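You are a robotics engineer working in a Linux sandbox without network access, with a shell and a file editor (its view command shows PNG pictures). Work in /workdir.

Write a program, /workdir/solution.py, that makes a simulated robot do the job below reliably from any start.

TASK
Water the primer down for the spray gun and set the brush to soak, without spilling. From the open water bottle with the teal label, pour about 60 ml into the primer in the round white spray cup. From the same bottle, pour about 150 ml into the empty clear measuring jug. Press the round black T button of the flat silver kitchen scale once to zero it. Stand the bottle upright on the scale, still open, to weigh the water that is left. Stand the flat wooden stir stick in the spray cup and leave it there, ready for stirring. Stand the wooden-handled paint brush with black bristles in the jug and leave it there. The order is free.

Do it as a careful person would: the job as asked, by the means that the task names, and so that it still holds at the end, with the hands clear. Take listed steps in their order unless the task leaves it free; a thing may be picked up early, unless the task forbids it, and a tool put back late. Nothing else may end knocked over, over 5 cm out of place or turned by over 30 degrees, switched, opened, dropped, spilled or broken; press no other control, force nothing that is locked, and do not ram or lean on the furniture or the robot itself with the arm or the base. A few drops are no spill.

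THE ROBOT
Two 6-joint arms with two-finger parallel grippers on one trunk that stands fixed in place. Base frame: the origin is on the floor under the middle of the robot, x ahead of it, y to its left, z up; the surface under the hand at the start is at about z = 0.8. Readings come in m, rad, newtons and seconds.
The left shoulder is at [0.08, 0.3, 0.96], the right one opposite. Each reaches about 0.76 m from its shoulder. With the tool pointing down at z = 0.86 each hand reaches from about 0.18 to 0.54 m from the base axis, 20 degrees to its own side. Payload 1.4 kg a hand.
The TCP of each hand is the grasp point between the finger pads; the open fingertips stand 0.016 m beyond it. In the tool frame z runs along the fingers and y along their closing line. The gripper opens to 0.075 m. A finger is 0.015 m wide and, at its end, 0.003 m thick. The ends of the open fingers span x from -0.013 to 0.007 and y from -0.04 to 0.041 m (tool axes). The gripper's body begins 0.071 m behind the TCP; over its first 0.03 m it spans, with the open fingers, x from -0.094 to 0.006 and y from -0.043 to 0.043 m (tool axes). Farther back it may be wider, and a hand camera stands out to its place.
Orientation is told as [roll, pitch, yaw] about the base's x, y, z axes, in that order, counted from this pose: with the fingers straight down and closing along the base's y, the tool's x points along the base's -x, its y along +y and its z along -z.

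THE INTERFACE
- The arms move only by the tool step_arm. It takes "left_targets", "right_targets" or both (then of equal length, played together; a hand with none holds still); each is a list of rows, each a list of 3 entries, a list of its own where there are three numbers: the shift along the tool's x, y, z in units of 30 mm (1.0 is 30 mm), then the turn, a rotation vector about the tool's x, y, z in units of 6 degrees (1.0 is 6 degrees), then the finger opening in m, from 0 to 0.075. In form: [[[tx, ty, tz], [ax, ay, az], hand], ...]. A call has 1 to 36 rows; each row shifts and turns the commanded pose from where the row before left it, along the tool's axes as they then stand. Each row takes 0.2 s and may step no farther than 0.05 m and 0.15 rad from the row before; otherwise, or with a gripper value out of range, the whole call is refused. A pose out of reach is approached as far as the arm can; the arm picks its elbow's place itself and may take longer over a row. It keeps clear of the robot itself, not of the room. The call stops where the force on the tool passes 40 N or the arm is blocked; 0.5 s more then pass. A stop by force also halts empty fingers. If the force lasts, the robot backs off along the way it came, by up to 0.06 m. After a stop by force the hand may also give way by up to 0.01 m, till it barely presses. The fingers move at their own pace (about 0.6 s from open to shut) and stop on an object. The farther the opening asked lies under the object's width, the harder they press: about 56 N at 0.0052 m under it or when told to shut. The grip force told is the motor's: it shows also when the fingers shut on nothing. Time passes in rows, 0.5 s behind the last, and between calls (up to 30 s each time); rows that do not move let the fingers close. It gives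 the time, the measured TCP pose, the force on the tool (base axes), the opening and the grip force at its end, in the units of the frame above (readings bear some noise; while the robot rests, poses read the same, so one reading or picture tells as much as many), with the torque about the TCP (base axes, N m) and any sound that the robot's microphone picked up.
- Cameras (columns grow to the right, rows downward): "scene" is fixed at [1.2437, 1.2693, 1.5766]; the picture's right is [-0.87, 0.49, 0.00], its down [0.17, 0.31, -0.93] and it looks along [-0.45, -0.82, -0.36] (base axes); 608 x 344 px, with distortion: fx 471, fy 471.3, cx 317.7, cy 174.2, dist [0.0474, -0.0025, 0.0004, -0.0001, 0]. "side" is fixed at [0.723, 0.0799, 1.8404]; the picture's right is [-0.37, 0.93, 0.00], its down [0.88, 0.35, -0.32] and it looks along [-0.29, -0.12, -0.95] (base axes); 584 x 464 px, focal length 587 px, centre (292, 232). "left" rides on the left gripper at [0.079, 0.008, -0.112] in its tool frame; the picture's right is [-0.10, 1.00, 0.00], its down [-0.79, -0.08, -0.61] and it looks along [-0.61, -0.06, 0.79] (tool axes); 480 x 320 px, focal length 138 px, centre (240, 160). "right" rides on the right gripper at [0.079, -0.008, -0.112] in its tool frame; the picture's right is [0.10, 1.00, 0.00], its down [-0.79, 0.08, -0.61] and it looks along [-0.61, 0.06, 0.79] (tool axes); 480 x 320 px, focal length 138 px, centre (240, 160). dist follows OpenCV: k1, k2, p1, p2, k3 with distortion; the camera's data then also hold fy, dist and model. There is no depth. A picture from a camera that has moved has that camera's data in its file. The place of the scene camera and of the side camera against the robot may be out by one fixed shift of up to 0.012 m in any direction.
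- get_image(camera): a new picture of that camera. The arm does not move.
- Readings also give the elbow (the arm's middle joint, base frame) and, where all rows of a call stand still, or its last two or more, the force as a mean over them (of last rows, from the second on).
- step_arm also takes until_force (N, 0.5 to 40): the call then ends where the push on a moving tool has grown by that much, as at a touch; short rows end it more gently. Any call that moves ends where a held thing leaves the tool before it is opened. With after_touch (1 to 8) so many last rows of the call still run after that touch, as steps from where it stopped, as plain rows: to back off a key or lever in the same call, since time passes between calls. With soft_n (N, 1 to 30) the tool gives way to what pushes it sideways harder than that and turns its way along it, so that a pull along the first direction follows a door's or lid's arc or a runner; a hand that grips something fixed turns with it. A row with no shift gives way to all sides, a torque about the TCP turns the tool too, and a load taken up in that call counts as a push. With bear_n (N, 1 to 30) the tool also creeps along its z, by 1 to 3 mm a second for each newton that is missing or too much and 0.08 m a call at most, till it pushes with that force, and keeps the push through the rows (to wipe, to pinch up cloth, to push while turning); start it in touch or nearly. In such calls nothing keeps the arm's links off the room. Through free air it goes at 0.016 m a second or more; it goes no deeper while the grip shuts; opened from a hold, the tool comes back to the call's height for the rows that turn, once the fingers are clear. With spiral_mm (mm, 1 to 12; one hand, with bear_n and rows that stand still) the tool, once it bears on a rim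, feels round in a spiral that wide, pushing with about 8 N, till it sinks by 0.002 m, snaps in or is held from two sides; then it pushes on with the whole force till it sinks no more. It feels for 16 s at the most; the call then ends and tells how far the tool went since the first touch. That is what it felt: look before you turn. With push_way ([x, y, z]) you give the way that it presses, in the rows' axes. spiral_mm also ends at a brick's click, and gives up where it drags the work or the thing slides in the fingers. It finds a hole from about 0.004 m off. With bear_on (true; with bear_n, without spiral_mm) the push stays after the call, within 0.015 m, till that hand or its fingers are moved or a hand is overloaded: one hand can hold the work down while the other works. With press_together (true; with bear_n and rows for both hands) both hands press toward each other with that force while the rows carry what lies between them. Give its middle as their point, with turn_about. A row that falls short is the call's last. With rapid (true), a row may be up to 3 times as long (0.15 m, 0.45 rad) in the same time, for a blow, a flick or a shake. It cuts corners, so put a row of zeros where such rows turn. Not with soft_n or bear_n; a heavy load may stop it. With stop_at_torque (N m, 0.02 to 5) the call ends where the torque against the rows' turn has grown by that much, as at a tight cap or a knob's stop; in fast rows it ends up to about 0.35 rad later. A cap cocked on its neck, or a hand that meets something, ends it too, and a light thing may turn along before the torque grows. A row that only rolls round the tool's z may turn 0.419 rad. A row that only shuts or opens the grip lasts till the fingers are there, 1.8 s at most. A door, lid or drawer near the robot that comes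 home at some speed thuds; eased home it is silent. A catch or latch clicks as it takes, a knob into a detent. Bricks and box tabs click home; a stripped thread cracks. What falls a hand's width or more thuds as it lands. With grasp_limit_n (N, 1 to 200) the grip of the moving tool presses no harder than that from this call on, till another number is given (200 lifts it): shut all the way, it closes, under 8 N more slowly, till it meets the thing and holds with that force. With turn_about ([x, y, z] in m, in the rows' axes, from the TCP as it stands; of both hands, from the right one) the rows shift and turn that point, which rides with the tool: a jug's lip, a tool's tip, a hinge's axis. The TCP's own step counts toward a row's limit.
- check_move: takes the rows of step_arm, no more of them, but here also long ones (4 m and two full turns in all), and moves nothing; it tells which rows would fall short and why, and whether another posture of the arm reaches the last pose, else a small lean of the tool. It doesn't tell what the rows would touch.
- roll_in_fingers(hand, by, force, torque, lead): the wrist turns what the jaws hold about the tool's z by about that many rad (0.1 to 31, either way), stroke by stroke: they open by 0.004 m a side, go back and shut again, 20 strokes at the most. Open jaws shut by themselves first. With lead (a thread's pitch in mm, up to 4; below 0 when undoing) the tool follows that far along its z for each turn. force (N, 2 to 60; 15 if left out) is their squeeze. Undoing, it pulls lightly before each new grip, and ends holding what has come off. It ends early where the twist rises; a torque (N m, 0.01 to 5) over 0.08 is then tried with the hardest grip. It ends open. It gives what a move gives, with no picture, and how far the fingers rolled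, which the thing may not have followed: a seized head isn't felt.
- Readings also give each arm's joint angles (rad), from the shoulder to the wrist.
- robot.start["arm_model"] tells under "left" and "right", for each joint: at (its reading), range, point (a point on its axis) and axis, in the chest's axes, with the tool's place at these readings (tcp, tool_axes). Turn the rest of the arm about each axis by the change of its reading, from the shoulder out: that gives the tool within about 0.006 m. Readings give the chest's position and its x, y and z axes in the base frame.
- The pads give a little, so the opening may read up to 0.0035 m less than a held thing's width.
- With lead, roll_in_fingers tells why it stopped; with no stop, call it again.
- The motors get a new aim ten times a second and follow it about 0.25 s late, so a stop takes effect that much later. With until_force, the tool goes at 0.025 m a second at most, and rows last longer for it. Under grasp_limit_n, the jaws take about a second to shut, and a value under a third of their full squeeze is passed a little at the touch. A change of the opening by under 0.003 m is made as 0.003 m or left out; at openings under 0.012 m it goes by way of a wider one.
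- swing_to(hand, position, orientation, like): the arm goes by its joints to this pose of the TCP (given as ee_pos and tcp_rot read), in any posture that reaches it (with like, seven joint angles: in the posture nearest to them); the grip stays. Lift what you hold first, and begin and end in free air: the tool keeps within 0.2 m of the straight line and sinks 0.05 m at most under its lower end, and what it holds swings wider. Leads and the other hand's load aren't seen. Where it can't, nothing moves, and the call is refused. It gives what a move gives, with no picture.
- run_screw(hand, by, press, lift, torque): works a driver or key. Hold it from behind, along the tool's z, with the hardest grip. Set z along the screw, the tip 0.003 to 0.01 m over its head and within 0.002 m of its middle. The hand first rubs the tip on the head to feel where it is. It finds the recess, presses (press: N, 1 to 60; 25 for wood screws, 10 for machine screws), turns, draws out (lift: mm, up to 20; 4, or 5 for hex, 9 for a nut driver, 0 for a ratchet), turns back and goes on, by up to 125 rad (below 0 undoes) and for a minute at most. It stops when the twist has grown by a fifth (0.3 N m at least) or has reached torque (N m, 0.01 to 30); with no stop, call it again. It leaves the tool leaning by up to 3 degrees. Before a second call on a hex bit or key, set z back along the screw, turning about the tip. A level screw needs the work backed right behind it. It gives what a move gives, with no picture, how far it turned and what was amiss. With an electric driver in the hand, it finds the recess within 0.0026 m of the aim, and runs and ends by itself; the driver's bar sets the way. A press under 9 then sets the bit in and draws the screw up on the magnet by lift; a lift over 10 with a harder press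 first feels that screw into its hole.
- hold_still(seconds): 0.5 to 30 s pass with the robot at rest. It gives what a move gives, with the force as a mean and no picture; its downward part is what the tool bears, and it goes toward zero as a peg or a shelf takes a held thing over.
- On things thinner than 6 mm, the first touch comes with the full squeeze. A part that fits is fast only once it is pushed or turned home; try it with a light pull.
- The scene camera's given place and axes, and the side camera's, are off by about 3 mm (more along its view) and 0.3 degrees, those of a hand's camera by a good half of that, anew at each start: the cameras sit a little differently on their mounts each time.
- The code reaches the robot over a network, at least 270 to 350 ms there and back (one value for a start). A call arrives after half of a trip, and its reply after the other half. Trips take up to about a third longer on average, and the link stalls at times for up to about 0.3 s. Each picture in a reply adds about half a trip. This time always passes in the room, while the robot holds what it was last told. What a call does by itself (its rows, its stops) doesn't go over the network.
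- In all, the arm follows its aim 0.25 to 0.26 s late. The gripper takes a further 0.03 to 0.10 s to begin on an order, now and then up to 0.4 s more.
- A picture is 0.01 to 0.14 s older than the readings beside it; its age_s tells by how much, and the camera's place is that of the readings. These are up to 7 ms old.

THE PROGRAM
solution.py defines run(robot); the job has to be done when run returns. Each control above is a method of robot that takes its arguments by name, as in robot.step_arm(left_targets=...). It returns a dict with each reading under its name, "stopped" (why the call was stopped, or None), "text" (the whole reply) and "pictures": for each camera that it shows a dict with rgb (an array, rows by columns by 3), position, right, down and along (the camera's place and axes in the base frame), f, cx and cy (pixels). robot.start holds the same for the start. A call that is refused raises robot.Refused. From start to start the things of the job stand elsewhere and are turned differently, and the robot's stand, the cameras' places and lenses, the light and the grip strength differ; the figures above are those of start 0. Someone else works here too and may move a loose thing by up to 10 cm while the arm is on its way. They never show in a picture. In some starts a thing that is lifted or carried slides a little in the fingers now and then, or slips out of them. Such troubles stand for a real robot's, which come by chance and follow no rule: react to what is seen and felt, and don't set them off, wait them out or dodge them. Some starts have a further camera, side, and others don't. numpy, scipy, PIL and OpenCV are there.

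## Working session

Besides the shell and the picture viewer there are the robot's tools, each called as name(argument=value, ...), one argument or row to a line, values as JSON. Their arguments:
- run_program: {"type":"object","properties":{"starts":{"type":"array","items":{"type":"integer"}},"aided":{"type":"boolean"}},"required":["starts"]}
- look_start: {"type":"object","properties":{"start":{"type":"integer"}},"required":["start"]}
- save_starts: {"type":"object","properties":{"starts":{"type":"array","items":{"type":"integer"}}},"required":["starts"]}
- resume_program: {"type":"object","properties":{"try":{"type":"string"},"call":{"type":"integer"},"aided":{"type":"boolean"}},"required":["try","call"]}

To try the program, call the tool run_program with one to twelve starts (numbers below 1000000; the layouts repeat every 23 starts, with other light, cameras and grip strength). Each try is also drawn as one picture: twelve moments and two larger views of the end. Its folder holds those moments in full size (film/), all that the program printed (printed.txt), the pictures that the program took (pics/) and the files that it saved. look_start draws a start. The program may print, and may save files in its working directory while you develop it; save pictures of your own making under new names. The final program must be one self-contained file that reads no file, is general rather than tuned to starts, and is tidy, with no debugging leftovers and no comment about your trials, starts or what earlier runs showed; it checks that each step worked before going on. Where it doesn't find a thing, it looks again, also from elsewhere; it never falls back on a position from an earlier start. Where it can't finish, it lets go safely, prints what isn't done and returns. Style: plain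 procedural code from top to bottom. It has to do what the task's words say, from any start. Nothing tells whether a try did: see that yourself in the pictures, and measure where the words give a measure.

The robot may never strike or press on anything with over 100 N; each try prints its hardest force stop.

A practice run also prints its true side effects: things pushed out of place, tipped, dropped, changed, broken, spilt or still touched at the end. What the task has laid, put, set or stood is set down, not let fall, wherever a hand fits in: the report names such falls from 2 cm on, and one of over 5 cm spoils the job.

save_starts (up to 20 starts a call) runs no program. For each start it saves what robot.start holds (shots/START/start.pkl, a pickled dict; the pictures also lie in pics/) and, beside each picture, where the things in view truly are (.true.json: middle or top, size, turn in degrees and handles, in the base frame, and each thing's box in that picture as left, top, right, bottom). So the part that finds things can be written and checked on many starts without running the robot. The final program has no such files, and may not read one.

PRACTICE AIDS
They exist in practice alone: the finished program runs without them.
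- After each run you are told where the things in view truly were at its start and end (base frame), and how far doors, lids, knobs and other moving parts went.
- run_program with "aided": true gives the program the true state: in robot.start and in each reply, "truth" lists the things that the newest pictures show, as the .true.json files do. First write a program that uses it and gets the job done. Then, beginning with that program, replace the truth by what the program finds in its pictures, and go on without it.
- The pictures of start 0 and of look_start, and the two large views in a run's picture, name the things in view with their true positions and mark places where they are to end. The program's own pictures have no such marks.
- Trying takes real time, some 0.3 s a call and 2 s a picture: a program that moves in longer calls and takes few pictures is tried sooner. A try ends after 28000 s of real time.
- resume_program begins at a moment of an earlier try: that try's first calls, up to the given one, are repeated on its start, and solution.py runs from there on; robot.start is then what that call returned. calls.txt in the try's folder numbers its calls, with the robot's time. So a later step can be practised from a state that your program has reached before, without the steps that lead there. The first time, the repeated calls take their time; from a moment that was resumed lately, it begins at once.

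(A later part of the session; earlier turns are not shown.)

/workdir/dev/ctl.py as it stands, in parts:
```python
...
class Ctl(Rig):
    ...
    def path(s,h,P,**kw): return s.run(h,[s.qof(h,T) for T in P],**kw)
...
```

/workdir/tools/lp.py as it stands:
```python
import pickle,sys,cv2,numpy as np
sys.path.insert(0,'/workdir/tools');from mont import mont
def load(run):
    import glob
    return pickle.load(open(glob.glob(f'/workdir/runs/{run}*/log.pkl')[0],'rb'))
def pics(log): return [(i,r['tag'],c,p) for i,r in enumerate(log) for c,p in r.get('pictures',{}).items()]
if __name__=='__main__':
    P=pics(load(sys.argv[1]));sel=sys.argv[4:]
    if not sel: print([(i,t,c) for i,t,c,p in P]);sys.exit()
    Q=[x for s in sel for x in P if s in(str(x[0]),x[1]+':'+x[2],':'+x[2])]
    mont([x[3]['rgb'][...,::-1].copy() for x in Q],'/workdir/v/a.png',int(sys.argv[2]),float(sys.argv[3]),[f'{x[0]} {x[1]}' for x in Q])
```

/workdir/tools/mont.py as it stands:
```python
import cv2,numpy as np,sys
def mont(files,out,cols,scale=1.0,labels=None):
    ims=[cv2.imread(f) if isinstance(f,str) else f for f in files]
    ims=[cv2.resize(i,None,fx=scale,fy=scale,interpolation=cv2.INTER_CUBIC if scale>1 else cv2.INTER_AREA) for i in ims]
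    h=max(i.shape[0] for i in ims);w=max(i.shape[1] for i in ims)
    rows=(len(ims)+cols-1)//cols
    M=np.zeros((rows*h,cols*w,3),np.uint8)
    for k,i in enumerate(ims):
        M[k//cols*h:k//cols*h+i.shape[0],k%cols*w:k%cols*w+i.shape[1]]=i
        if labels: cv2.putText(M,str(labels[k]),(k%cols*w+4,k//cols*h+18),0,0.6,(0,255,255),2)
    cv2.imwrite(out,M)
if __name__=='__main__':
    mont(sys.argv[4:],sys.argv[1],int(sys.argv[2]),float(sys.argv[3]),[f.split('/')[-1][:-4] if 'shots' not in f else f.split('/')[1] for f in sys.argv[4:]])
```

```bash
cd /workdir && grep -v "^  r #" runs/012_start0/out.txt | head -20 | cut -c1-200; grep "  r #" runs/012_start0/out.txt | tail -5; python - <<'E'
import sys;sys.path.insert(0,'tools')
from env import *
L=load('012');r=L[-1];print(r['text'])
P=pics(L)
ims=[cv2.resize(p['rgb'][90:260,280:450,::-1],None,fx=3,fy=3,interpolation=cv2.INTER_CUBIC) for i,t,c,p in P if c=='scene'][-2:]
f=cv2.imread('runs/012_start0/film.png');ims.append(f[620:980,100:610]);mont(ims,'v/a.png',3,1)
E
```

```text
plan bent cost 1.37
0 [-0.6  -0.37  1.92  0.99  0.09  0.06] [ 0.    0.01  0.    0.   -0.    0.  ] [-0.08, 0.06, -0.02]
3 [-0.46 -0.27  1.8   1.11  0.13  0.15] [-0.   -0.    0.01  0.   -0.    0.  ] [-0.07, -0.04, 0.0]
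6 [-0.26 -0.08  1.6   1.24  0.18  0.19] [ 0.    0.    0.01 -0.   -0.    0.01] [-0.04, -0.06, -0.01]
9 [-0.17  0.06  1.48  1.16  0.22 -0.02] [ 0.    0.   -0.   -0.01 -0.    0.  ] [-0.03, -0.03, -0.07]
12 [-0.05  0.15  1.4   1.04  0.24 -0.23] [ 0.01 -0.    0.01 -0.01 -0.    0.  ] [-0.01, 0.06, -0.08]
15 [ 0.14  0.24  1.3   0.95  0.27 -0.4 ] [ 0.   -0.    0.01 -0.01  0.    0.  ] [0.03, 0.1, 0.05]
18 [ 0.37  0.34  1.17  0.91  0.3  -0.51] [ 0.   -0.01  0.01 -0.01 -0.    0.  ] [-0.01, 0.05, -0.05]
21 [ 0.59  0.47  1.02  0.95  0.3  -0.59] [ 0.   -0.    0.01 -0.    0.01  0.  ] [0.08, -0.04, -0.02]
24 [ 0.76  0.66  0.82  1.08  0.28 -0.65] [ 0.   -0.01  0.01 -0.01  0.    0.  ] [0.12, 0.0, -0.03]
27 [ 0.8   0.89  0.61  1.3   0.22 -0.71] [-0.   -0.02  0.05 -0.02  0.01 -0.  ] [0.09, -0.01, -0.01]
30 [ 0.77  1.04  0.49  1.46  0.16 -0.74] [-0.   -0.02  0.03 -0.16  0.    0.  ] [0.75, -0.73, 0.01]
! 14 ['stops so far: 1, the hardest at 40 N', 'stopped in row 3 (right hand): the force on the tool passed its limit at 40 N (the readings are from after the stop); the commanded pose is now the measu
Traceback (most recent call last):
  File "solution.py", line 1418, in run
    try: _run(_Robot(robot));fixed_views()
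         ~~~~^^^^^^^^^^^^^^^
  File "<string>", line 11, in _run
  File "solution.py", line 815, in travel
    follow(hand, paced(hand, ways(*bends)[0], .025 if arm["holds"] else .04), gap)
t: 136.7
left_ee_pos: [0.2879, 0.4513, 1.0502]
left_tcp_rot: [0.004, -0.578, 0.609]
left_contact_force: [0.3, -0.6, 0.0]
left_torque: [0.01, 0.02, -0.01]
left_opening: 0.0749
left_gripper_force: 0.1
left_joint angles: [-0.578, -0.326, 0.0, 1.874, 1.014, 1.592, 0.026]
left_elbow: [0.006, 0.2649, 1.21]
right_ee_pos: [0.4639, 0.0702, 0.8934]
right_tcp_rot: [-0.117, -0.33, 1.551]
right_contact_force: [7.4, 7.2, 1.4]
right_torque: [0.06, -0.03, 0.01]
right_opening: 0.0443
right_gripper_force: 0.1
right_joint angles: [0.75, 1.114, 0.0, 0.466, 1.244, 1.421, -0.757]
right_elbow: [0.2482, -0.125, 1.0759]
right joints allow a turn about the tool's z of: [0.175, -1.222]
chest position: [0.0001, -0.0, 0.96]
chest axes: [[1.0, 0.0, 0.0], [0.0, 1.0, 0.0], [0.0, 0.0, 1.0]]
stops so far: 1, the hardest at 40 N
stopped in row 3 (right hand): the force on the tool passed its limit at 40 N (the readings are from after the stop); the commanded pose is now the measured one
```

View /workdir/v/a.png

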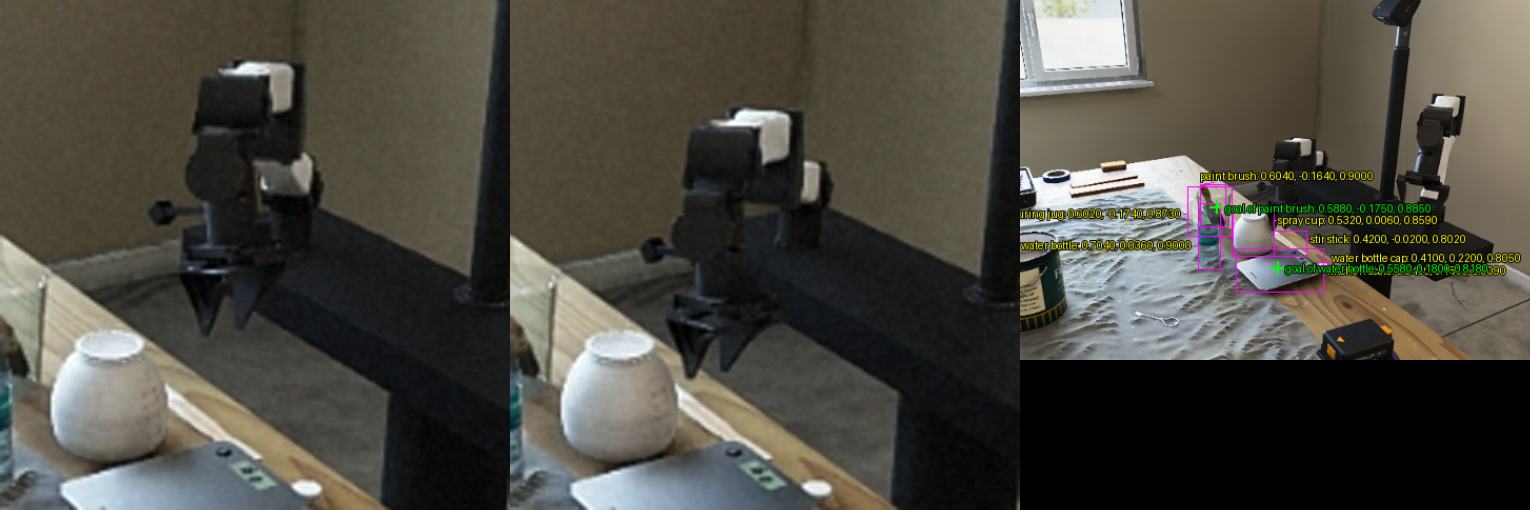

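```bash
cd /workdir && ls -la . dev src tools && cat mk.sh && wc -l src/*.py && cat src/a_head.py src/b_arm.py
```

```text
.:
total 172
drwxr-xr-x 11 agent agent  4096 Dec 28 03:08 .
drwxr-xr-x 22 root  root   4096 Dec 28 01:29 ..
drwxr-xr-x  2 agent agent  4096 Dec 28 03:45 __pycache__
-rw-r--r--  1 agent agent 57616 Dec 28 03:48 all.py
drwxr-xr-x  3 agent agent  4096 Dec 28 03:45 dev
-rwxr-xr-x  1 agent agent   178 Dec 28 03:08 mk.sh
drwxr-xr-x  2 agent agent  4096 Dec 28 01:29 pics
drwxr-xr-x 16 agent agent  4096 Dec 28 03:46 runs
drwxr-xr-x 82 agent agent  4096 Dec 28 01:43 shots
-rw-r--r--  1 agent agent 62772 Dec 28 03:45 solution.py
drwxr-xr-x  2 agent agent  4096 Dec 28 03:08 src
drwxr-xr-x  3 agent agent  4096 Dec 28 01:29 start0
drwxr-xr-x  2 agent agent  4096 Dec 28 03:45 tools
drwxr-xr-x  2 agent agent  4096 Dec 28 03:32 v

dev:
total 44
drwxr-xr-x  3 agent agent 4096 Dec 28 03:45 .
drwxr-xr-x 11 agent agent 4096 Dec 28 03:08 ..
drwxr-xr-x  2 agent agent 4096 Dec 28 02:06 __pycache__
-rw-r--r--  1 agent agent  874 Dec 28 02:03 cam.py
-rw-r--r--  1 agent agent 3060 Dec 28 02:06 ctl.py
-rw-r--r--  1 agent agent    0 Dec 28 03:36 dry
-rw-r--r--  1 agent agent 5071 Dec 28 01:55 kin.py
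-rw-r--r--  1 agent agent 3548 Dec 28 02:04 reg.py
-rw-r--r--  1 agent agent  522 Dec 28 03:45 resume.py
-rw-r--r--  1 agent agent 5156 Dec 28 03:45 tail.py

src:
total 80
drwxr-xr-x  2 agent agent  4096 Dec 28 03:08 .
drwxr-xr-x 11 agent agent  4096 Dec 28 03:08 ..
-rw-r--r--  1 agent agent  2135 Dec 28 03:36 a_head.py
-rw-r--r--  1 agent agent  6846 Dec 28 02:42 b_arm.py
-rw-r--r--  1 agent agent 13746 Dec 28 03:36 c_see.py
-rw-r--r--  1 agent agent  4783 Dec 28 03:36 d_reg.py
-rw-r--r--  1 agent agent  4583 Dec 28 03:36 e_find.py
-rw-r--r--  1 agent agent  6161 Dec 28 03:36 f_plan.py
-rw-r--r--  1 agent agent 19362 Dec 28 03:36 g_task.py

tools:
total 160
drwxr-xr-x  2 agent agent 4096 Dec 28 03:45 .
drwxr-xr-x 11 agent agent 4096 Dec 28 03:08 ..
-rw-r--r--  1 agent agent  673 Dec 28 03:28 a1.py
-rw-r--r--  1 agent agent 1129 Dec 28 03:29 a2.py
-rw-r--r--  1 agent agent  448 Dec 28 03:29 a3.py
-rw-r--r--  1 agent agent 1742 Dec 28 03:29 a4.py
-rw-r--r--  1 agent agent 1271 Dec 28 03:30 a5.py
-rw-r--r--  1 agent agent  756 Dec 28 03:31 a6.py
-rw-r--r--  1 agent agent  349 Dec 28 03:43 a7.py
-rw-r--r--  1 agent agent  970 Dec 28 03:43 a8.py
-rw-r--r--  1 agent agent 1026 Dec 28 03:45 a9.py
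-rw-r--r--  1 agent agent 2263 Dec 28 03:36 env.py
-rw-r--r--  1 agent agent  664 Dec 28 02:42 j1.py
-rw-r--r--  1 agent agent  538 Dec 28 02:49 j2.py
-rw-r--r--  1 agent agent  946 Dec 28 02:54 j3.py
-rw-r--r--  1 agent agent 1776 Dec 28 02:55 j4.py
-rw-r--r--  1 agent agent  610 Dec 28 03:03 j5.py
-rw-r--r--  1 agent agent 2027 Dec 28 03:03 j6.py
-rw-r--r--  1 agent agent 1299 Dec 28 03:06 k1.py
-rw-r--r--  1 agent agent  405 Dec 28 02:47 k2.py
-rw-r--r--  1 agent agent  657 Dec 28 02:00 lp.py
-rw-r--r--  1 agent agent  810 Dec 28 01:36 mont.py
-rw-r--r--  1 agent agent  742 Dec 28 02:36 o1.py
-rw-r--r--  1 agent agent  687 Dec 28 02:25 p1.py
-rw-r--r--  1 agent agent 1250 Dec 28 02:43 p2.py
-rw-r--r--  1 agent agent  699 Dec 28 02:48 prep.py
-rw-r--r--  1 agent agent  566 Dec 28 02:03 qerr.py
-rw-r--r--  1 agent agent 1659 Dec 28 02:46 r1.py
-rw-r--r--  1 agent agent 1381 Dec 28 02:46 r2.py
-rw-r--r--  1 agent agent  903 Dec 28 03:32 r3.py
-rw-r--r--  1 agent agent  876 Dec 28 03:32 r4.py
-rw-r--r--  1 agent agent 2668 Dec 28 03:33 r5.py
-rw-r--r--  1 agent agent  336 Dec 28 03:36 r6.py
-rw-r--r--  1 agent agent 1272 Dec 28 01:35 summ.py
-rw-r--r--  1 agent agent  822 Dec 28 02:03 t1.py
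-rw-r--r--  1 agent agent  594 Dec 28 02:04 t2.py
-rw-r--r--  1 agent agent  616 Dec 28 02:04 t3.py
-rw-r--r--  1 agent agent 1044 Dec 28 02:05 t4.py
-rw-r--r--  1 agent agent 1349 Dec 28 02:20 t5.py
-rw-r--r--  1 agent agent 1857 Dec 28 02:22 t6.py
#!/bin/sh
cd /workdir
if [ "$1" = final ]; then cat src/*.py > solution.py; else cat src/*.py dev/tail.py > solution.py; fi
python -m py_compile solution.py && wc -l solution.py
   77 src/a_head.py
  152 src/b_arm.py
  272 src/c_see.py
   95 src/d_reg.py
  102 src/e_find.py
  146 src/f_plan.py
  496 src/g_task.py
 1340 total
"""Water the primer down, fill the jug, weigh the bottle, stand the stick and the brush.

The things are found by fitting their known outlines to the pictures. The kitchen scale
measures the pours: the bottle is weighed before and after each one, and topped up from below.
Poses are 4 x 4 matrices in the base frame; a thing's own frame has its origin under its middle.
"""
import cv2
import numpy as np
from scipy.ndimage import distance_transform_edt, gaussian_filter1d
from scipy.spatial.transform import Rotation

TABLE = 0.8
HANDS = ("left", "right")
DEG = np.pi / 180
UP = np.array([0, 0, 1.0])
S = {}  # what is known of the robot and the room during one run


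class Trouble(Exception):
    """A step could not be done."""


# ---------------------------------------------------------------- poses

def stack(*parts):
    return np.stack(np.broadcast_arrays(*parts), -1).astype(float)


def shift(x=0.0, y=0.0, z=0.0):
    offset = stack(x, y, z)
    T = np.tile(np.eye(4), offset.shape[:-1] + (1, 1))
    T[..., :3, 3] = offset
    return T


def turn(x=0.0, y=0.0, z=0.0):
    vector = stack(x, y, z)
    T = np.tile(np.eye(4), vector.shape[:-1] + (1, 1))
    T[..., :3, :3] = Rotation.from_rotvec(vector.reshape(-1, 3)).as_matrix().reshape(vector.shape + (3,))
    return T


def twist(d):
    """The pose for three shifts and a rotation vector."""
    d = np.moveaxis(np.asarray(d, float), -1, 0)
    return shift(*d[:3]) @ turn(*d[3:])


def untwist(T):
    return np.r_[T[:3, 3], Rotation.from_matrix(T[:3, :3]).as_rotvec()]


inv = np.linalg.inv


def norm(v):
    return np.linalg.norm(v, axis=-1)


def carry(T, points):
    """Points given in the frame T, in the frame that T is given in."""
    return np.asarray(points) @ np.swapaxes(T[..., :3, :3], -1, -2) + T[..., None, :3, 3]


def heading(T):
    return np.arctan2(T[1, 0], T[0, 0])


def aim(yaw, pitch):
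    """The tool pointing towards yaw, pitch below the horizon, with its camera underneath."""
    return turn(z=yaw) @ turn(y=np.pi / 2 + np.asarray(pitch))


def between(A, B, parts):
    return A @ twist(np.multiply.outer(parts, untwist(inv(A) @ B)))




# ---------------------------------------------------------------- the arms

SHOULDER = {"left": (.06, .3, .96), "right": (.06, -.3, .96)}
OFFSET, UPPER, FORE, WRIST, CROOK = .02, .264, .2522, .0738, .2402
HUB = np.array([-.0427, 0, -.167])  # where the last two axes cross, in the tool's frame
LOW = np.array([-2.5, -1.536, .24, -1.536, -1.536, -2.059])
HIGH = np.array([2.5, 2.059, 3.054, 1.536, 1.536, 2.059])
STIFFNESS = np.array([80, 78, 85, 10, 10, 10])  # N m per rad
FRICTION = np.array([4, 13, 10, 12, 6, 5]) / 1000  # how far each joint trails its command
DOWN = np.diag([-1.0, 1, -1, 1])
WIDE, TIP = .075, .016


def links(hand, q):
    """The frames of upper arm, forearm, wrist and tool at these joint angles."""
    pan, lift, elbow, bend, side, roll = np.moveaxis(q, -1, 0)
    upper = shift(*SHOULDER[hand]) @ turn(z=pan) @ shift(x=OFFSET) @ turn(y=lift)
    fore = upper @ shift(z=UPPER) @ turn(y=elbow - CROOK)
    wrist = fore @ shift(z=FORE) @ turn(y=bend + CROOK)
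    return upper, fore, wrist, wrist @ shift(z=WRIST) @ turn(x=-side) @ turn(z=roll) @ shift(*-HUB)


def solve(hand, T):
    """The joint angles for a tool pose; beyond reach the elbow's falls below its range."""
    hub = T[..., :3, 3] + T[..., :3, :3] @ HUB - SHOULDER[hand]
    pan = np.arctan2(hub[..., 1], hub[..., 0])
    axes = turn(z=-pan) @ T
    slope = (np.arctan2(axes[..., 0, 2], axes[..., 2, 2]) + 1) % (2 * np.pi) - 1
    axes = turn(y=-slope) @ axes
    out = np.hypot(hub[..., 0], hub[..., 1]) - OFFSET - WRIST * np.sin(slope)
    up = hub[..., 2] - WRIST * np.cos(slope)
    cosine = (out ** 2 + up ** 2 - UPPER ** 2 - FORE ** 2) / (2 * UPPER * FORE)
    elbow = np.arccos(np.clip(cosine, -1, 1))
    lift = np.arctan2(out, up) - np.arctan2(FORE * np.sin(elbow), UPPER + FORE * np.cos(elbow))
    return stack(pan, lift, elbow + CROOK - np.maximum(cosine - 1, 0), slope - lift - elbow - CROOK,
                 np.arctan2(axes[..., 1, 2], axes[..., 2, 2]), np.arctan2(-axes[..., 0, 1], axes[..., 0, 0]))


def reading(hand):
    T = shift(*S["last"][hand + "_ee_pos"])
    T[:3, :3] = Rotation.from_euler("xyz", S["last"][hand + "_tcp_rot"]).as_matrix()
    return T @ DOWN


def tool(hand, q=None):
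    """Where the tool really is, now or at the angles q: the motors' pose, set right by the cameras."""
    return S[hand]["offset"] @ (reading(hand) if q is None else links(hand, q)[-1]) @ S[hand]["skew"]


def target(hand):
    return tool(hand, S[hand]["q"])


def angles(hand, T):
    return solve(hand, inv(S[hand]["offset"]) @ T @ inv(S[hand]["skew"]))


def opening(hand):
    return S["last"][hand + "_opening"]


def beads(start, end, radius, count):
    """A row of spheres, each as x, y, z and radius."""
    return np.c_[np.linspace(start, end, count), np.full(count, radius)]


def placed(T, spheres):
    centres = carry(T, spheres[:, :3])
    return np.concatenate([centres, np.broadcast_to(spheres[:, 3:], centres.shape[:-1] + (1,))], -1)


def gripper(gap):
    """Spheres that fill the fingers, their rack, the motor and the camera."""
    parts = [beads((-.043, 0, -.1), (-.043, 0, -.17), .031, 3), beads((0, 0, -.12), (.07, 0, -.12), .013, 4),
             beads((.084, -.008, -.12), (.084, .008, -.12), .018, 2)]
    for side in (-1, 0, 1):
        parts.append(beads((-.08, .03 * side, -.072), (-.008, .03 * side, -.072), .017, 4))
    for side in (-1, 1):
        corner = side * (gap / 2 + .023)
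        parts.append(beads((-.085, corner, -.054), (.006, corner, -.054), .007, 4))
        for part, count in ((.04, 3), (.2, 3), (.4, 4), (.62, 4), (.88, 4)):
            radius = .003 + .011 * part
            y, z = side * (gap / 2 + radius), TIP - .071 * part
            parts.append(beads((-.012 - .088 * part + radius, y, z), (.008 - radius, y, z), radius, count))
    return np.vstack(parts)


def body(hand, T, gap):
    """Spheres that fill an arm whose tool is at T."""
    upper, fore, wrist, _ = links(hand, solve(hand, T))
    return np.concatenate([
        placed(upper, beads((0, 0, 0), (0, 0, UPPER), .04, 6)),
        placed(fore, beads((-.055, 0, .02), (0, 0, FORE), .044, 6)),
        placed(wrist, beads((0, 0, WRIST), (-.075, 0, WRIST), .042, 3)),
        placed(T, gripper(gap))], -2)


def lead(hand, q):
    """How far the command has to be ahead of the joints, for their friction and the load's sag."""
    arm = S[hand]
    centre = arm["skew"] @ arm["grip"] @ (0, 0, .07, 1)
    heights = links(hand, q + 1e-4 * np.eye(7)[:, :6])[-1][:, 2] @ centre
    return arm["way"] * FRICTION + (heights[:6] - heights[6]) / 1e-4 * arm["load"] / STIFFNESS


def adopt(hand):
    """Take the arm's command to be where it stands."""
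    arm = S[hand]
    arm["q"] = solve(hand, reading(hand))
    arm["command"] = links(hand, arm["q"] + lead(hand, arm["q"]))[-1]


def follow(hand, path, gap=None, load=None, **options):
    """Play joint angles, one row each, while the load borne changes evenly to the one given."""
    arm, rows = S[hand], []
    if (path < LOW - .02).any() or (path > HIGH + .02).any():
        raise Trouble("the arm cannot reach there")
    arm["gap"] = arm["gap"] if gap is None else gap
    loads = np.linspace(arm["load"], arm["load"] if load is None else load, len(path) + 1)[1:]
    for q, arm["load"] in zip(path, loads):
        arm["way"] = np.clip(arm["way"] + np.clip((q - arm["q"]) / .003, -.7, .7), -1, 1)
        arm["q"] = q
        step = untwist(inv(arm["command"]) @ links(hand, np.clip(q + lead(hand, q), LOW + .003, HIGH - .003))[-1])
        count = int(max(norm(step[:3]) / .048, norm(step[3:]) / .145)) + 1
        step /= count
        arm["command"] = arm["command"] @ np.linalg.matrix_power(twist(step), count)
        rows += count * [[(step[:3] / .03).tolist(), (step[3:] / (6 * DEG)).tolist(), float(arm["gap"])]]
    for first in range(0, len(rows), 36):
        S["last"] = S["robot"].step_arm(**{hand + "_targets": rows[first:first + 36]}, **options)
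        if S["last"]["stopped"]:
            adopt(hand)
            raise Trouble("the arm was stopped: " + S["last"]["stopped"])


def paced(hand, path, speed):
    """Rows along a path of joint angles, easing in and out; speed is in metres per row."""
    steps = np.diff(links(hand, path)[-1], axis=0)
    run = np.r_[0, np.cumsum(np.maximum(norm(steps[:, :3, 3]), .3 * norm(steps[:, :3, :3]).max(1)) + 1e-9)]
    part = np.linspace(0, 1, int(1.5 * run[-1] / speed) + 4)[1:]
    return stack(*(np.interp(run[-1] * part ** 2 * (3 - 2 * part), run, joint) for joint in path.T))


def glide(hand, goal, speed=.015, **options):
    """Move the tool in a straight line."""
    line = between(target(hand), goal, np.linspace(0, 1, 20))
    follow(hand, paced(hand, angles(hand, line), speed), **options)


def stay(hand, rows, **options):
    follow(hand, np.tile(S[hand]["q"], (rows, 1)), **options)
```

```bash
cd /workdir && cat src/c_see.py src/d_reg.py
```

```text
# ---------------------------------------------------------------- the things' shapes

# Round things as (height, radius), flat ones as (place along the length, half width).
PROFILE = {
    "bottle": np.array([[0, .026], [.008, .0305], [.04, .0305], [.058, .028], [.076, .0305], [.125, .0305],
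                        [.14, .030], [.155, .0268], [.17, .0195], [.181, .013], [.199, .013]]),
    "cup": np.array([[0, .048], [.006, .058], [.016, .0635], [.032, .0655], [.055, .0635], [.075, .058],
                     [.092, .050], [.105, .040], [.11, .038], [.119, .038]]),
    "jug": np.array([[0, .047], [.004, .049], [.145, .059]]),
    "stick": np.array([[-.1525, .014], [-.125, .014], [-.09, .0105], [-.055, .014], [.017, .014], [.1525, .014]]),
    "brush": np.array([[-.11, .005], [-.1, .0125], [-.08, .015], [-.06, .013], [-.035, .0095], [-.02, .012],
                       [0, .02], [.014, .0245], [.052, .0255], [.11, .0255]]),
}
ROUND = ("bottle", "cup", "jug")
THICK = {"stick": .0035, "brush": .016, "scale": .018}
LABEL = (.075, .12)
CUP_MOUTH = .031
DISPLAY, BUTTON, PAN = (0, -.086, .018), (.055, -.086, .020), (0, .018, .018)


def edge(points, look, gap=.006):
    """Probes along a line: place, direction, inward direction, and how the inside differs.

    look weighs (brighter, warmer, greener, any contrast); seen from above, the inside is on the left.
    """
    points = np.asarray(points, float)
    run = np.r_[0, np.cumsum(norm(np.diff(points, axis=0)))]
    knots = np.linspace(0, run[-1], max(2, round(run[-1] / gap)) + 1)
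    ends = stack(*(np.interp(knots, run, axis) for axis in points.T))
    way = np.diff(ends, axis=0)
    inward = np.cross(UP, way)
    return np.c_[(ends[1:] + ends[:-1]) / 2, way, inward, np.tile(look, (len(way), 1))]


def ring(radius, z, look, x=0, y=0, arc=(0, 2 * np.pi), gap=.005):
    a = np.linspace(*arc, 60)
    return edge(stack(x + radius * np.cos(a), y + radius * np.sin(a), z), look, gap=gap)


def box(x, y, half_x, half_y, z, look, gap=.006):
    corners = np.array([[-1, -1], [1, -1], [1, 1], [-1, 1], [-1, -1]]) * (half_x, half_y) + (x, y)
    return np.vstack([edge(stack(*corners[i:i + 2].T, z), look, gap=gap) for i in range(4)])


def flanks(profile, z, look):
    """Both long sides of a stretch of a flat thing."""
    x, half = profile.T
    return np.vstack([edge(stack(x, -half, z), look), edge(stack(x, half, z)[::-1], look)])


def silhouette(profile, eye, low, high, look):
    """The outline of a round thing between two heights, seen from eye in its own frame."""
    z = np.arange(low + .002, high, .004)
    below, radius, above = (np.interp(z + dz, *profile.T) for dz in (-.002, 0, .002))
    slope = (above - below) / .004
    cosine = (radius + slope * (eye[2] - z)) / (np.hypot(*eye[:2]) + 1e-9)
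    z, radius, slope, cosine = (v[abs(cosine) < .98] for v in (z, radius, slope, cosine))
    probes = []
    for side in (-1, 1):
        a = np.arctan2(eye[1], eye[0]) + side * np.arccos(cosine)
        place = stack(radius * np.cos(a), radius * np.sin(a), z)
        inward = stack(-np.cos(a), -np.sin(a), slope)
        way = np.cross(inward, place - eye)
        size = .004 / np.sqrt(1 - cosine ** 2) / norm(way)
        probes.append(np.c_[place, way * size[:, None], inward * .004, np.tile(look, (len(z), 1))])
    return np.vstack(probes)


def outline(name, eye=None):
    """The edges of a thing; without an eye, the level ones that show from above."""
    profile = PROFILE.get(name)
    if name == "stick":
        z, white = THICK[name], (.7, -.3, 0, 0)
        parts = [flanks(profile[:5], z, (.4, 0, 0, .6)), flanks(profile[4:], z, white),
                 edge([(.1525, -.014, z), (.1525, .014, z)], (1.4, -.6, 0, 0), gap=.004),
                 edge([(.017, .014, z), (.017, -.014, z)], (0, -1.5, 0, 0), gap=.004),
                 edge([(-.1525, .014, z), (-.1525, -.014, z)], (.8, 0, 0, 1.2), gap=.004)]
    elif name == "brush":
        z = .011
        parts = [flanks(profile[:8], z, (0, .2, 0, .8)), flanks(profile[7:9], z, (0, -.3, 0, .7)),
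                 flanks(profile[8:], z, (-1, 0, 0, 0)),
                 edge([(.11, -.025, z), (.11, .025, z)], (-1, 0, 0, 0)),
                 edge([(.052, .025, z), (.052, -.025, z)], (-1, 0, 0, 0)),
                 edge([(.014, .024, z), (.014, -.024, z)], (0, -1.5, 0, 0))]
    elif name == "scale":
        z = THICK[name]
        sides = box(0, 0, .085, .11, z, (0, 0, 0, .6), gap=.01)
        parts = [sides[(abs(sides[:, 0]) < .07) | (abs(sides[:, 1]) < .095)],
                 box(*DISPLAY[:2], .03, .012, z, (0, 0, 1, 0)),
                 ring(.009, z + .001, (-1.5, 0, 0, 0), *BUTTON[:2], gap=.004)]
    elif name == "cup":
        white = (.5, -.3, 0, .2)
        parts = [ring(CUP_MOUTH, .119, (-.6, 0, 0, .4))]
        if eye is None:
            parts.append(ring(.0655, .035, white))
        else:
            far = np.arctan2(eye[1], eye[0]) + np.pi
            parts += [silhouette(profile, eye, 0, .119, white), ring(.038, .119, white, arc=(far - 1.4, far + 1.4)),
                      ring(.061, .01, white, arc=(far + 2.2, far + 4.1))]
    elif name == "jug":
        parts = [ring(.059, .145, (-.5, 0, 0, .5)), ring(.046, .003, (.3, 0, 0, .4))]
        if eye is not None:
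            parts.append(silhouette(profile, eye, .004, .145, (-.2, 0, 0, .8)))
    else:
        teal, clear = (0, -1.3, .4, .3), (-.2, -.3, 0, .5)
        if eye is None:
            parts = [ring(.031, z, (-.4, -.6, 0, 0)) for z in (.06, .12)] + [ring(.0135, .19, (0, 0, 0, .5))]
        else:
            near = np.arctan2(eye[1], eye[0])
            if norm(eye) < .5:  # from close by, the glancing light eats the outermost rim
                profile = profile - (0, .0018)
            parts = [silhouette(profile, eye, *LABEL, teal), silhouette(profile, eye, .004, LABEL[0], clear),
                     silhouette(profile, eye, LABEL[1], .199, clear), ring(.013, .199, (0, 0, 0, .7), gap=.004),
                     ring(.028, .003, clear, arc=(near - 1.4, near + 1.4))]
            for z, way in zip(LABEL, (1, -1)):
                band = ring(.0305, z, teal, arc=(near - 1.2, near + 1.2))
                band[:, 6:9] = (0, 0, .004 * way)
                parts.append(band)
    return np.vstack(parts)


# ---------------------------------------------------------------- pictures

def blur(image, sigma):
    return cv2.GaussianBlur(image, (0, 0), sigma)


def pixels(view, points, T=None):
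    """Where points show in a picture; those behind the camera land far outside it."""
    T = view["T"] if T is None else T
    x, y, z = np.moveaxis((points - T[:3, 3]) @ T[:3, :3], -1, 0)
    x, y = x / np.maximum(z, 1e-4), y / np.maximum(z, 1e-4)
    if "dist" in view:
        k1, k2, p1, p2, k3 = view["dist"]
        r2 = np.minimum(x * x + y * y, 2)
        k = 1 + r2 * (k1 + r2 * (k2 + r2 * k3))
        x, y = x * k + 2 * p1 * x * y + p2 * (r2 + 2 * x * x), y * k + p1 * (r2 + 2 * y * y) + 2 * p2 * x * y
    uv = stack(view["f"] * x + view["cx"] - .5, view.get("fy", view["f"]) * y + view["cy"] - .5)
    return np.clip(uv, -9999, 9999)


def sample(image, uv):
    """The image's values at the pixels uv (rows by columns by 2), zero outside it."""
    return cv2.remap(image, np.ascontiguousarray(uv, np.float32), None, cv2.INTER_LINEAR)


def in_picture(view, uv):
    rows, columns = view["rgb"].shape[:2]
    return (uv[..., 0] > 1) & (uv[..., 0] < columns - 2) & (uv[..., 1] > 1) & (uv[..., 1] < rows - 2)


def contrasts(rgb, sigma=.9):
    """Locally normalised gradients: of brightness, warmth and greenness, and one without sign."""
    r, g, b = np.moveaxis(blur(np.log(rgb.astype(np.float32) + 10), sigma), -1, 0)
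    fields, unsigned = [], 0
    for channel, weight in (((r + g + b) / 3, .8), (r - b, .5), (g - (r + b) / 2, 0)):
        gy, gx = np.gradient(channel)
        power = gx * gx + gy * gy
        size = np.sqrt(.6 * power + blur(power, 3) + 2 * np.median(power[power > 0]))
        gx, gy = gx / size, gy / size
        fields += [gx, gy]
        unsigned = unsigned + weight * np.stack([gx * gx - gy * gy, 2 * gx * gy])
    return np.dstack(fields + list(unsigned))


def wanted(normal, look):
    """The weights of the contrast fields for edges with these inward normals and looks."""
    x, y = normal[..., 0], normal[..., 1]
    return np.repeat(look, 2, -1) * stack(x, y, x, y, x, y, x * x - y * y, 2 * x * y)


def hidden(view, points):
    """Which points lie behind the robot or what it holds."""
    spheres = np.vstack([view["robot"], *view["loads"]])
    centre, radius = spheres[:, :3] - view["T"][:3, 3], spheres[:, 3]
    rays = points - view["T"][:3, 3]
    along = rays @ centre.T / norm(rays)[:, None]
    across = norm(centre) ** 2 - along ** 2
    return ((across < (radius + .002) ** 2) & (along > .03) & (along < norm(rays)[:, None])).any(1)


REACH, GRAIN = 30, .5  # how far and how finely, in pixels, an edge is sought across its line


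def edge_scores(view, probes, T, frame):
    """For each visible probe: its score across the edge, its weight, and its motion with frame."""
    if "contrasts" not in view:
        view["contrasts"] = contrasts(view["rgb"])
    place, ahead, inside = (carry(T, probes[:, :3] + d) for d in (0, probes[:, 3:6], probes[:, 6:9]))
    uv = pixels(view, place)
    way = pixels(view, ahead) - uv
    normal = way[:, ::-1] * (1, -1) / (norm(way)[:, None] + 1e-9)
    normal *= np.sign(((pixels(view, inside) - uv) * normal).sum(1))[:, None]
    weight = np.minimum(norm(way) / 4, 1) * (in_picture(view, uv) & ~hidden(view, place))
    nudged = pixels(view, carry(frame @ twist(1e-4 * np.eye(6)) @ inv(frame), place))
    motion = ((nudged - uv) * normal).sum(-1).T / 1e-4
    across = uv[:, None] + np.arange(-REACH, REACH + GRAIN, GRAIN)[:, None] * normal[:, None]
    fields = np.dstack([sample(view["contrasts"][..., i:i + 4].copy(), across) for i in (0, 4)])
    score = (fields * wanted(normal, probes[:, 9:])[:, None]).sum(-1) * weight[:, None]
    seen = weight > 0
    return score[seen], (weight * abs(probes[:, 9:]).sum(1))[seen], motion[seen]


def fit(views, name, guess, spread, frame=None):
    """Move a thing from its guessed pose till its edges lie on those in the views.

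    spread is how far the guess may be off, as shifts and turns of frame (the thing's own by default).
    Gives the pose, how well the edges match (up to about 1), and how much of them was in view.
    """
    frame = guess if frame is None else frame
    spread, rng = np.asarray(spread, float), np.random.default_rng(0)
    best, width = np.zeros(6), np.eye(6)
    for _ in range(3):
        moved = frame @ twist(best * spread)
        T = moved @ inv(frame) @ guess
        parts = [edge_scores(v, outline(name, (inv(T) @ v["T"])[:3, 3]), T, moved) for v in views]
        score, weight, motion = (np.concatenate(p) for p in zip(*parts))
        if weight.sum() < 3:
            return guess, 0.0, 0.0
        motion, origin, index = motion * spread / GRAIN, best, np.arange(len(score))
        for _ in range(4):
            tries = np.vstack([best, rng.multivariate_normal(best, width, 1500)])
            offsets = (tries - origin) @ motion.T
            smooth = gaussian_filter1d(score, max(.5, .15 * np.median(offsets.std(0))), axis=1)
            column = np.clip(offsets + REACH / GRAIN, 0, score.shape[1] - 1.001)
            low, part = column.astype(int), column % 1
            match = (smooth[index, low] * (1 - part) + smooth[index, low + 1] * part).sum(1)
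            order = np.argsort((tries ** 2).sum(1) / 2 - match)
            best = tries[order[:5]].mean(0)
            away = tries[order[:60]] - best
            width = away.T @ away / len(away) + 1e-5 * np.eye(6)
    return frame @ twist(best * spread) @ inv(frame) @ guess, match[order[0]] / weight.sum(), weight.sum()


CELL = .002
BENCH = stack(*np.meshgrid(np.arange(.16, 1.04, CELL), np.arange(-.66, .7, CELL)), TABLE)


def candidates(view, name, count):
    """The likeliest poses of a thing anywhere on the bench, from one picture."""
    probes, margin, maps = outline(name), 80, {}
    levels = {}
    for z in np.unique(probes[:, 2].round(2)):
        uv = pixels(view, BENCH + (0, 0, z))
        seen = cv2.erode(in_picture(view, uv).astype(np.uint8), np.ones((7, 7)))
        fields = contrasts(sample(view["rgb"], uv), 1.2) * seen[..., None]
        levels[z] = np.pad(fields, ((margin, margin), (margin, margin), (0, 0)))
    yaws = np.zeros(1) if name in ROUND else np.arange(0, 360, 2.5) * DEG
    rows, columns = BENCH.shape[:2]
    total = np.zeros((len(yaws),) + BENCH[::2, ::2].shape[:2], np.float32)
    for k, yaw in enumerate(yaws):
        cells = (carry(turn(z=yaw), probes[:, :3]) / CELL).round().astype(int) + margin
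        ways = ((np.arctan2(probes[:, 7], probes[:, 6]) + yaw) / (20 * DEG)).round() % 18
        for probe, (column, row, _), way in zip(probes, cells, ways):
            key = (probe[2].round(2), way, *probe[9:])
            if key not in maps:
                normal = np.array([np.cos(way * 20 * DEG), np.sin(way * 20 * DEG)])
                maps[key] = levels[key[0]] @ wanted(normal, probe[9:]).astype(np.float32)
            total[k] += maps[key][row:row + rows:2, column:column + columns:2]
    best, poses = total.max(0), []
    for _ in range(count):
        row, column = np.unravel_index(best.argmax(), best.shape)
        poses.append(shift(*BENCH[2 * row, 2 * column]) @ turn(z=yaws[total[:, row, column].argmax()]))
        best[max(row - 4, 0):row + 5, max(column - 4, 0):column + 5] = -1e9
    return poses


def on_bench(name, size):
    """The spread of a thing that lies or stands level."""
    return (size, size, 0, 0, 0, 0 if name in ROUND else 6 * size)




# ---------------------------------------------------------------- setting the cameras right

def view_of(camera, picture):
    """A picture with its camera's corrected pose and the robot as it stands."""
    T = shift(*picture["position"])
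    T[:3, :3] = Rotation.from_matrix(stack(picture["right"], picture["down"], picture["along"])).as_matrix()
    correction = tool(camera) @ inv(reading(camera)) if camera in HANDS else S["fixed"][camera]
    robot = np.vstack([body(hand, tool(hand), opening(hand)) for hand in HANDS])
    loads = [placed(tool(hand), load_of(hand)) for hand in HANDS if S[hand]["holds"]]
    return {**picture, "T": correction @ T, "robot": robot, "loads": loads}


def look(camera):
    return view_of(camera, S["robot"].get_image(camera=camera)["pictures"][camera])


def flatten(view, T):
    """The bench's brightness as a camera at T shows it, and where that is of use."""
    grey = view["rgb"].astype(np.float32).mean(2)
    if "plain" not in view:
        rows, columns = np.mgrid[2:len(grey):4, 2:len(grey.T):4]
        far = 3 * stack((columns - view["cx"]) / view["f"], (rows - view["cy"]) / view["f"], 1)
        free = ~hidden(view, carry(view["T"], far.reshape(-1, 3))).reshape(rows.shape)
        free = cv2.erode(cv2.resize(free.astype(np.uint8), grey.shape[::-1]), np.ones((9, 9)))
        lit = (grey > np.median(grey) / 3) & (grey < 252)
        view["plain"] = cv2.erode(free * lit, np.ones((3, 3)), borderValue=0)
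    uv, depth = pixels(view, BENCH, T), (BENCH - T[:3, 3]) @ T[:3, 2]
    sharp = depth ** 2 < .008 * view["f"] * (T[2, 3] - TABLE)
    return sample(blur(np.log(grey + 8), .5), uv), (sample(view["plain"], uv) * sharp).astype(np.float32)


def pattern(brightness, use, sigma):
    """The bench's grain at one scale, evened out for contrast."""
    def mean(image, width):
        return blur(image * use, width) / (blur(use, width) + 1e-4)
    band = mean(brightness, sigma) - mean(brightness, 3 * sigma)
    return np.clip(band / np.sqrt(mean(band ** 2, 5 * sigma) + .006 ** 2), -1.6, 1.6) * use


def register(view, pivot, reach, swing):
    """The correction that lays a picture's bench on the reference picture's, and how well it does.

    The camera may be shifted by about reach and turned about pivot by about swing.
    """
    rng, spread = np.random.default_rng(0), np.repeat([reach, swing], 3)
    best, match = np.zeros(6), 0.0

    def correction(d):
        return shift(*pivot) @ twist(d * spread) @ shift(*-pivot)

    for sigma in (3, 2, 1.2):
        T = correction(best) @ view["T"]
        brightness, use = flatten(view, T)
        shared = np.flatnonzero(use * S["bench"][1])
        if len(shared) < 1500:
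            return np.eye(4), 0.0
        odds = 1 / norm(BENCH.reshape(-1, 3)[shared] - T[:3, 3])
        chosen = rng.choice(shared, min(len(shared) // 2, 8000), replace=False, p=odds / odds.sum())
        points, seen = BENCH.reshape(-1, 3)[chosen], pattern(brightness, use, sigma)
        known = pattern(*S["bench"], sigma).ravel()[chosen]

        def shown(d, count=None):
            rays = carry(T @ inv(correction(d) @ view["T"]), points[:count]) - T[:3, 3]
            spots = T[:2, 3] + rays[..., :2] * (TABLE - T[2, 3]) / np.minimum(rays[..., 2:], -1e-3)
            return sample(seen, (spots - BENCH[0, 0, :2]) / CELL)

        starts, results = best[None], []
        if sigma == 3:
            starts = rng.normal(0, .7, (3000, 6))
            starts = starts[np.argsort(shown(starts, 700) @ -known[:700])[:6]]
        nudge = np.diag(np.repeat([.0005, .002], 3) / spread)
        for d in starts:
            for _ in range(10):
                values = shown(d + np.vstack([np.zeros(6), nudge, -nudge]))
                miss, slope = values[0] - known, (values[1:7] - values[7:]) / (2 * nudge.diagonal()[:, None])
                weighted = slope * (values[0] != 0) / (1 + (miss / .7) ** 2) ** 2 * .12 / sigma ** 2
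                d = d - np.linalg.solve(weighted @ slope.T + np.eye(6), 1.5 * weighted @ miss + d)
            results.append((values[0] @ known / (norm(values[0]) * norm(known) + 1e-9), d))
        match, best = max(results, key=lambda result: result[0])
    return correction(best), match


def calibrate(hand, view, read):
    """Learn from a hand's picture of the bench how the tool lies against its reading, read."""
    arm = S[hand]
    T = arm["offset"] @ read @ arm["skew"]
    correction, match = register(view, T[:3, 3], .008, .025 if arm["sure"] else .07)
    if match > .17:
        T, view["T"] = correction @ T, correction @ view["T"]
        view["robot"] = placed(correction, view["robot"])
        arm["offset"], arm["sure"] = shift(*T[:3, 3] - read[:3, 3]), True
        arm["skew"] = inv(arm["offset"] @ read) @ T
    return match > .17
```

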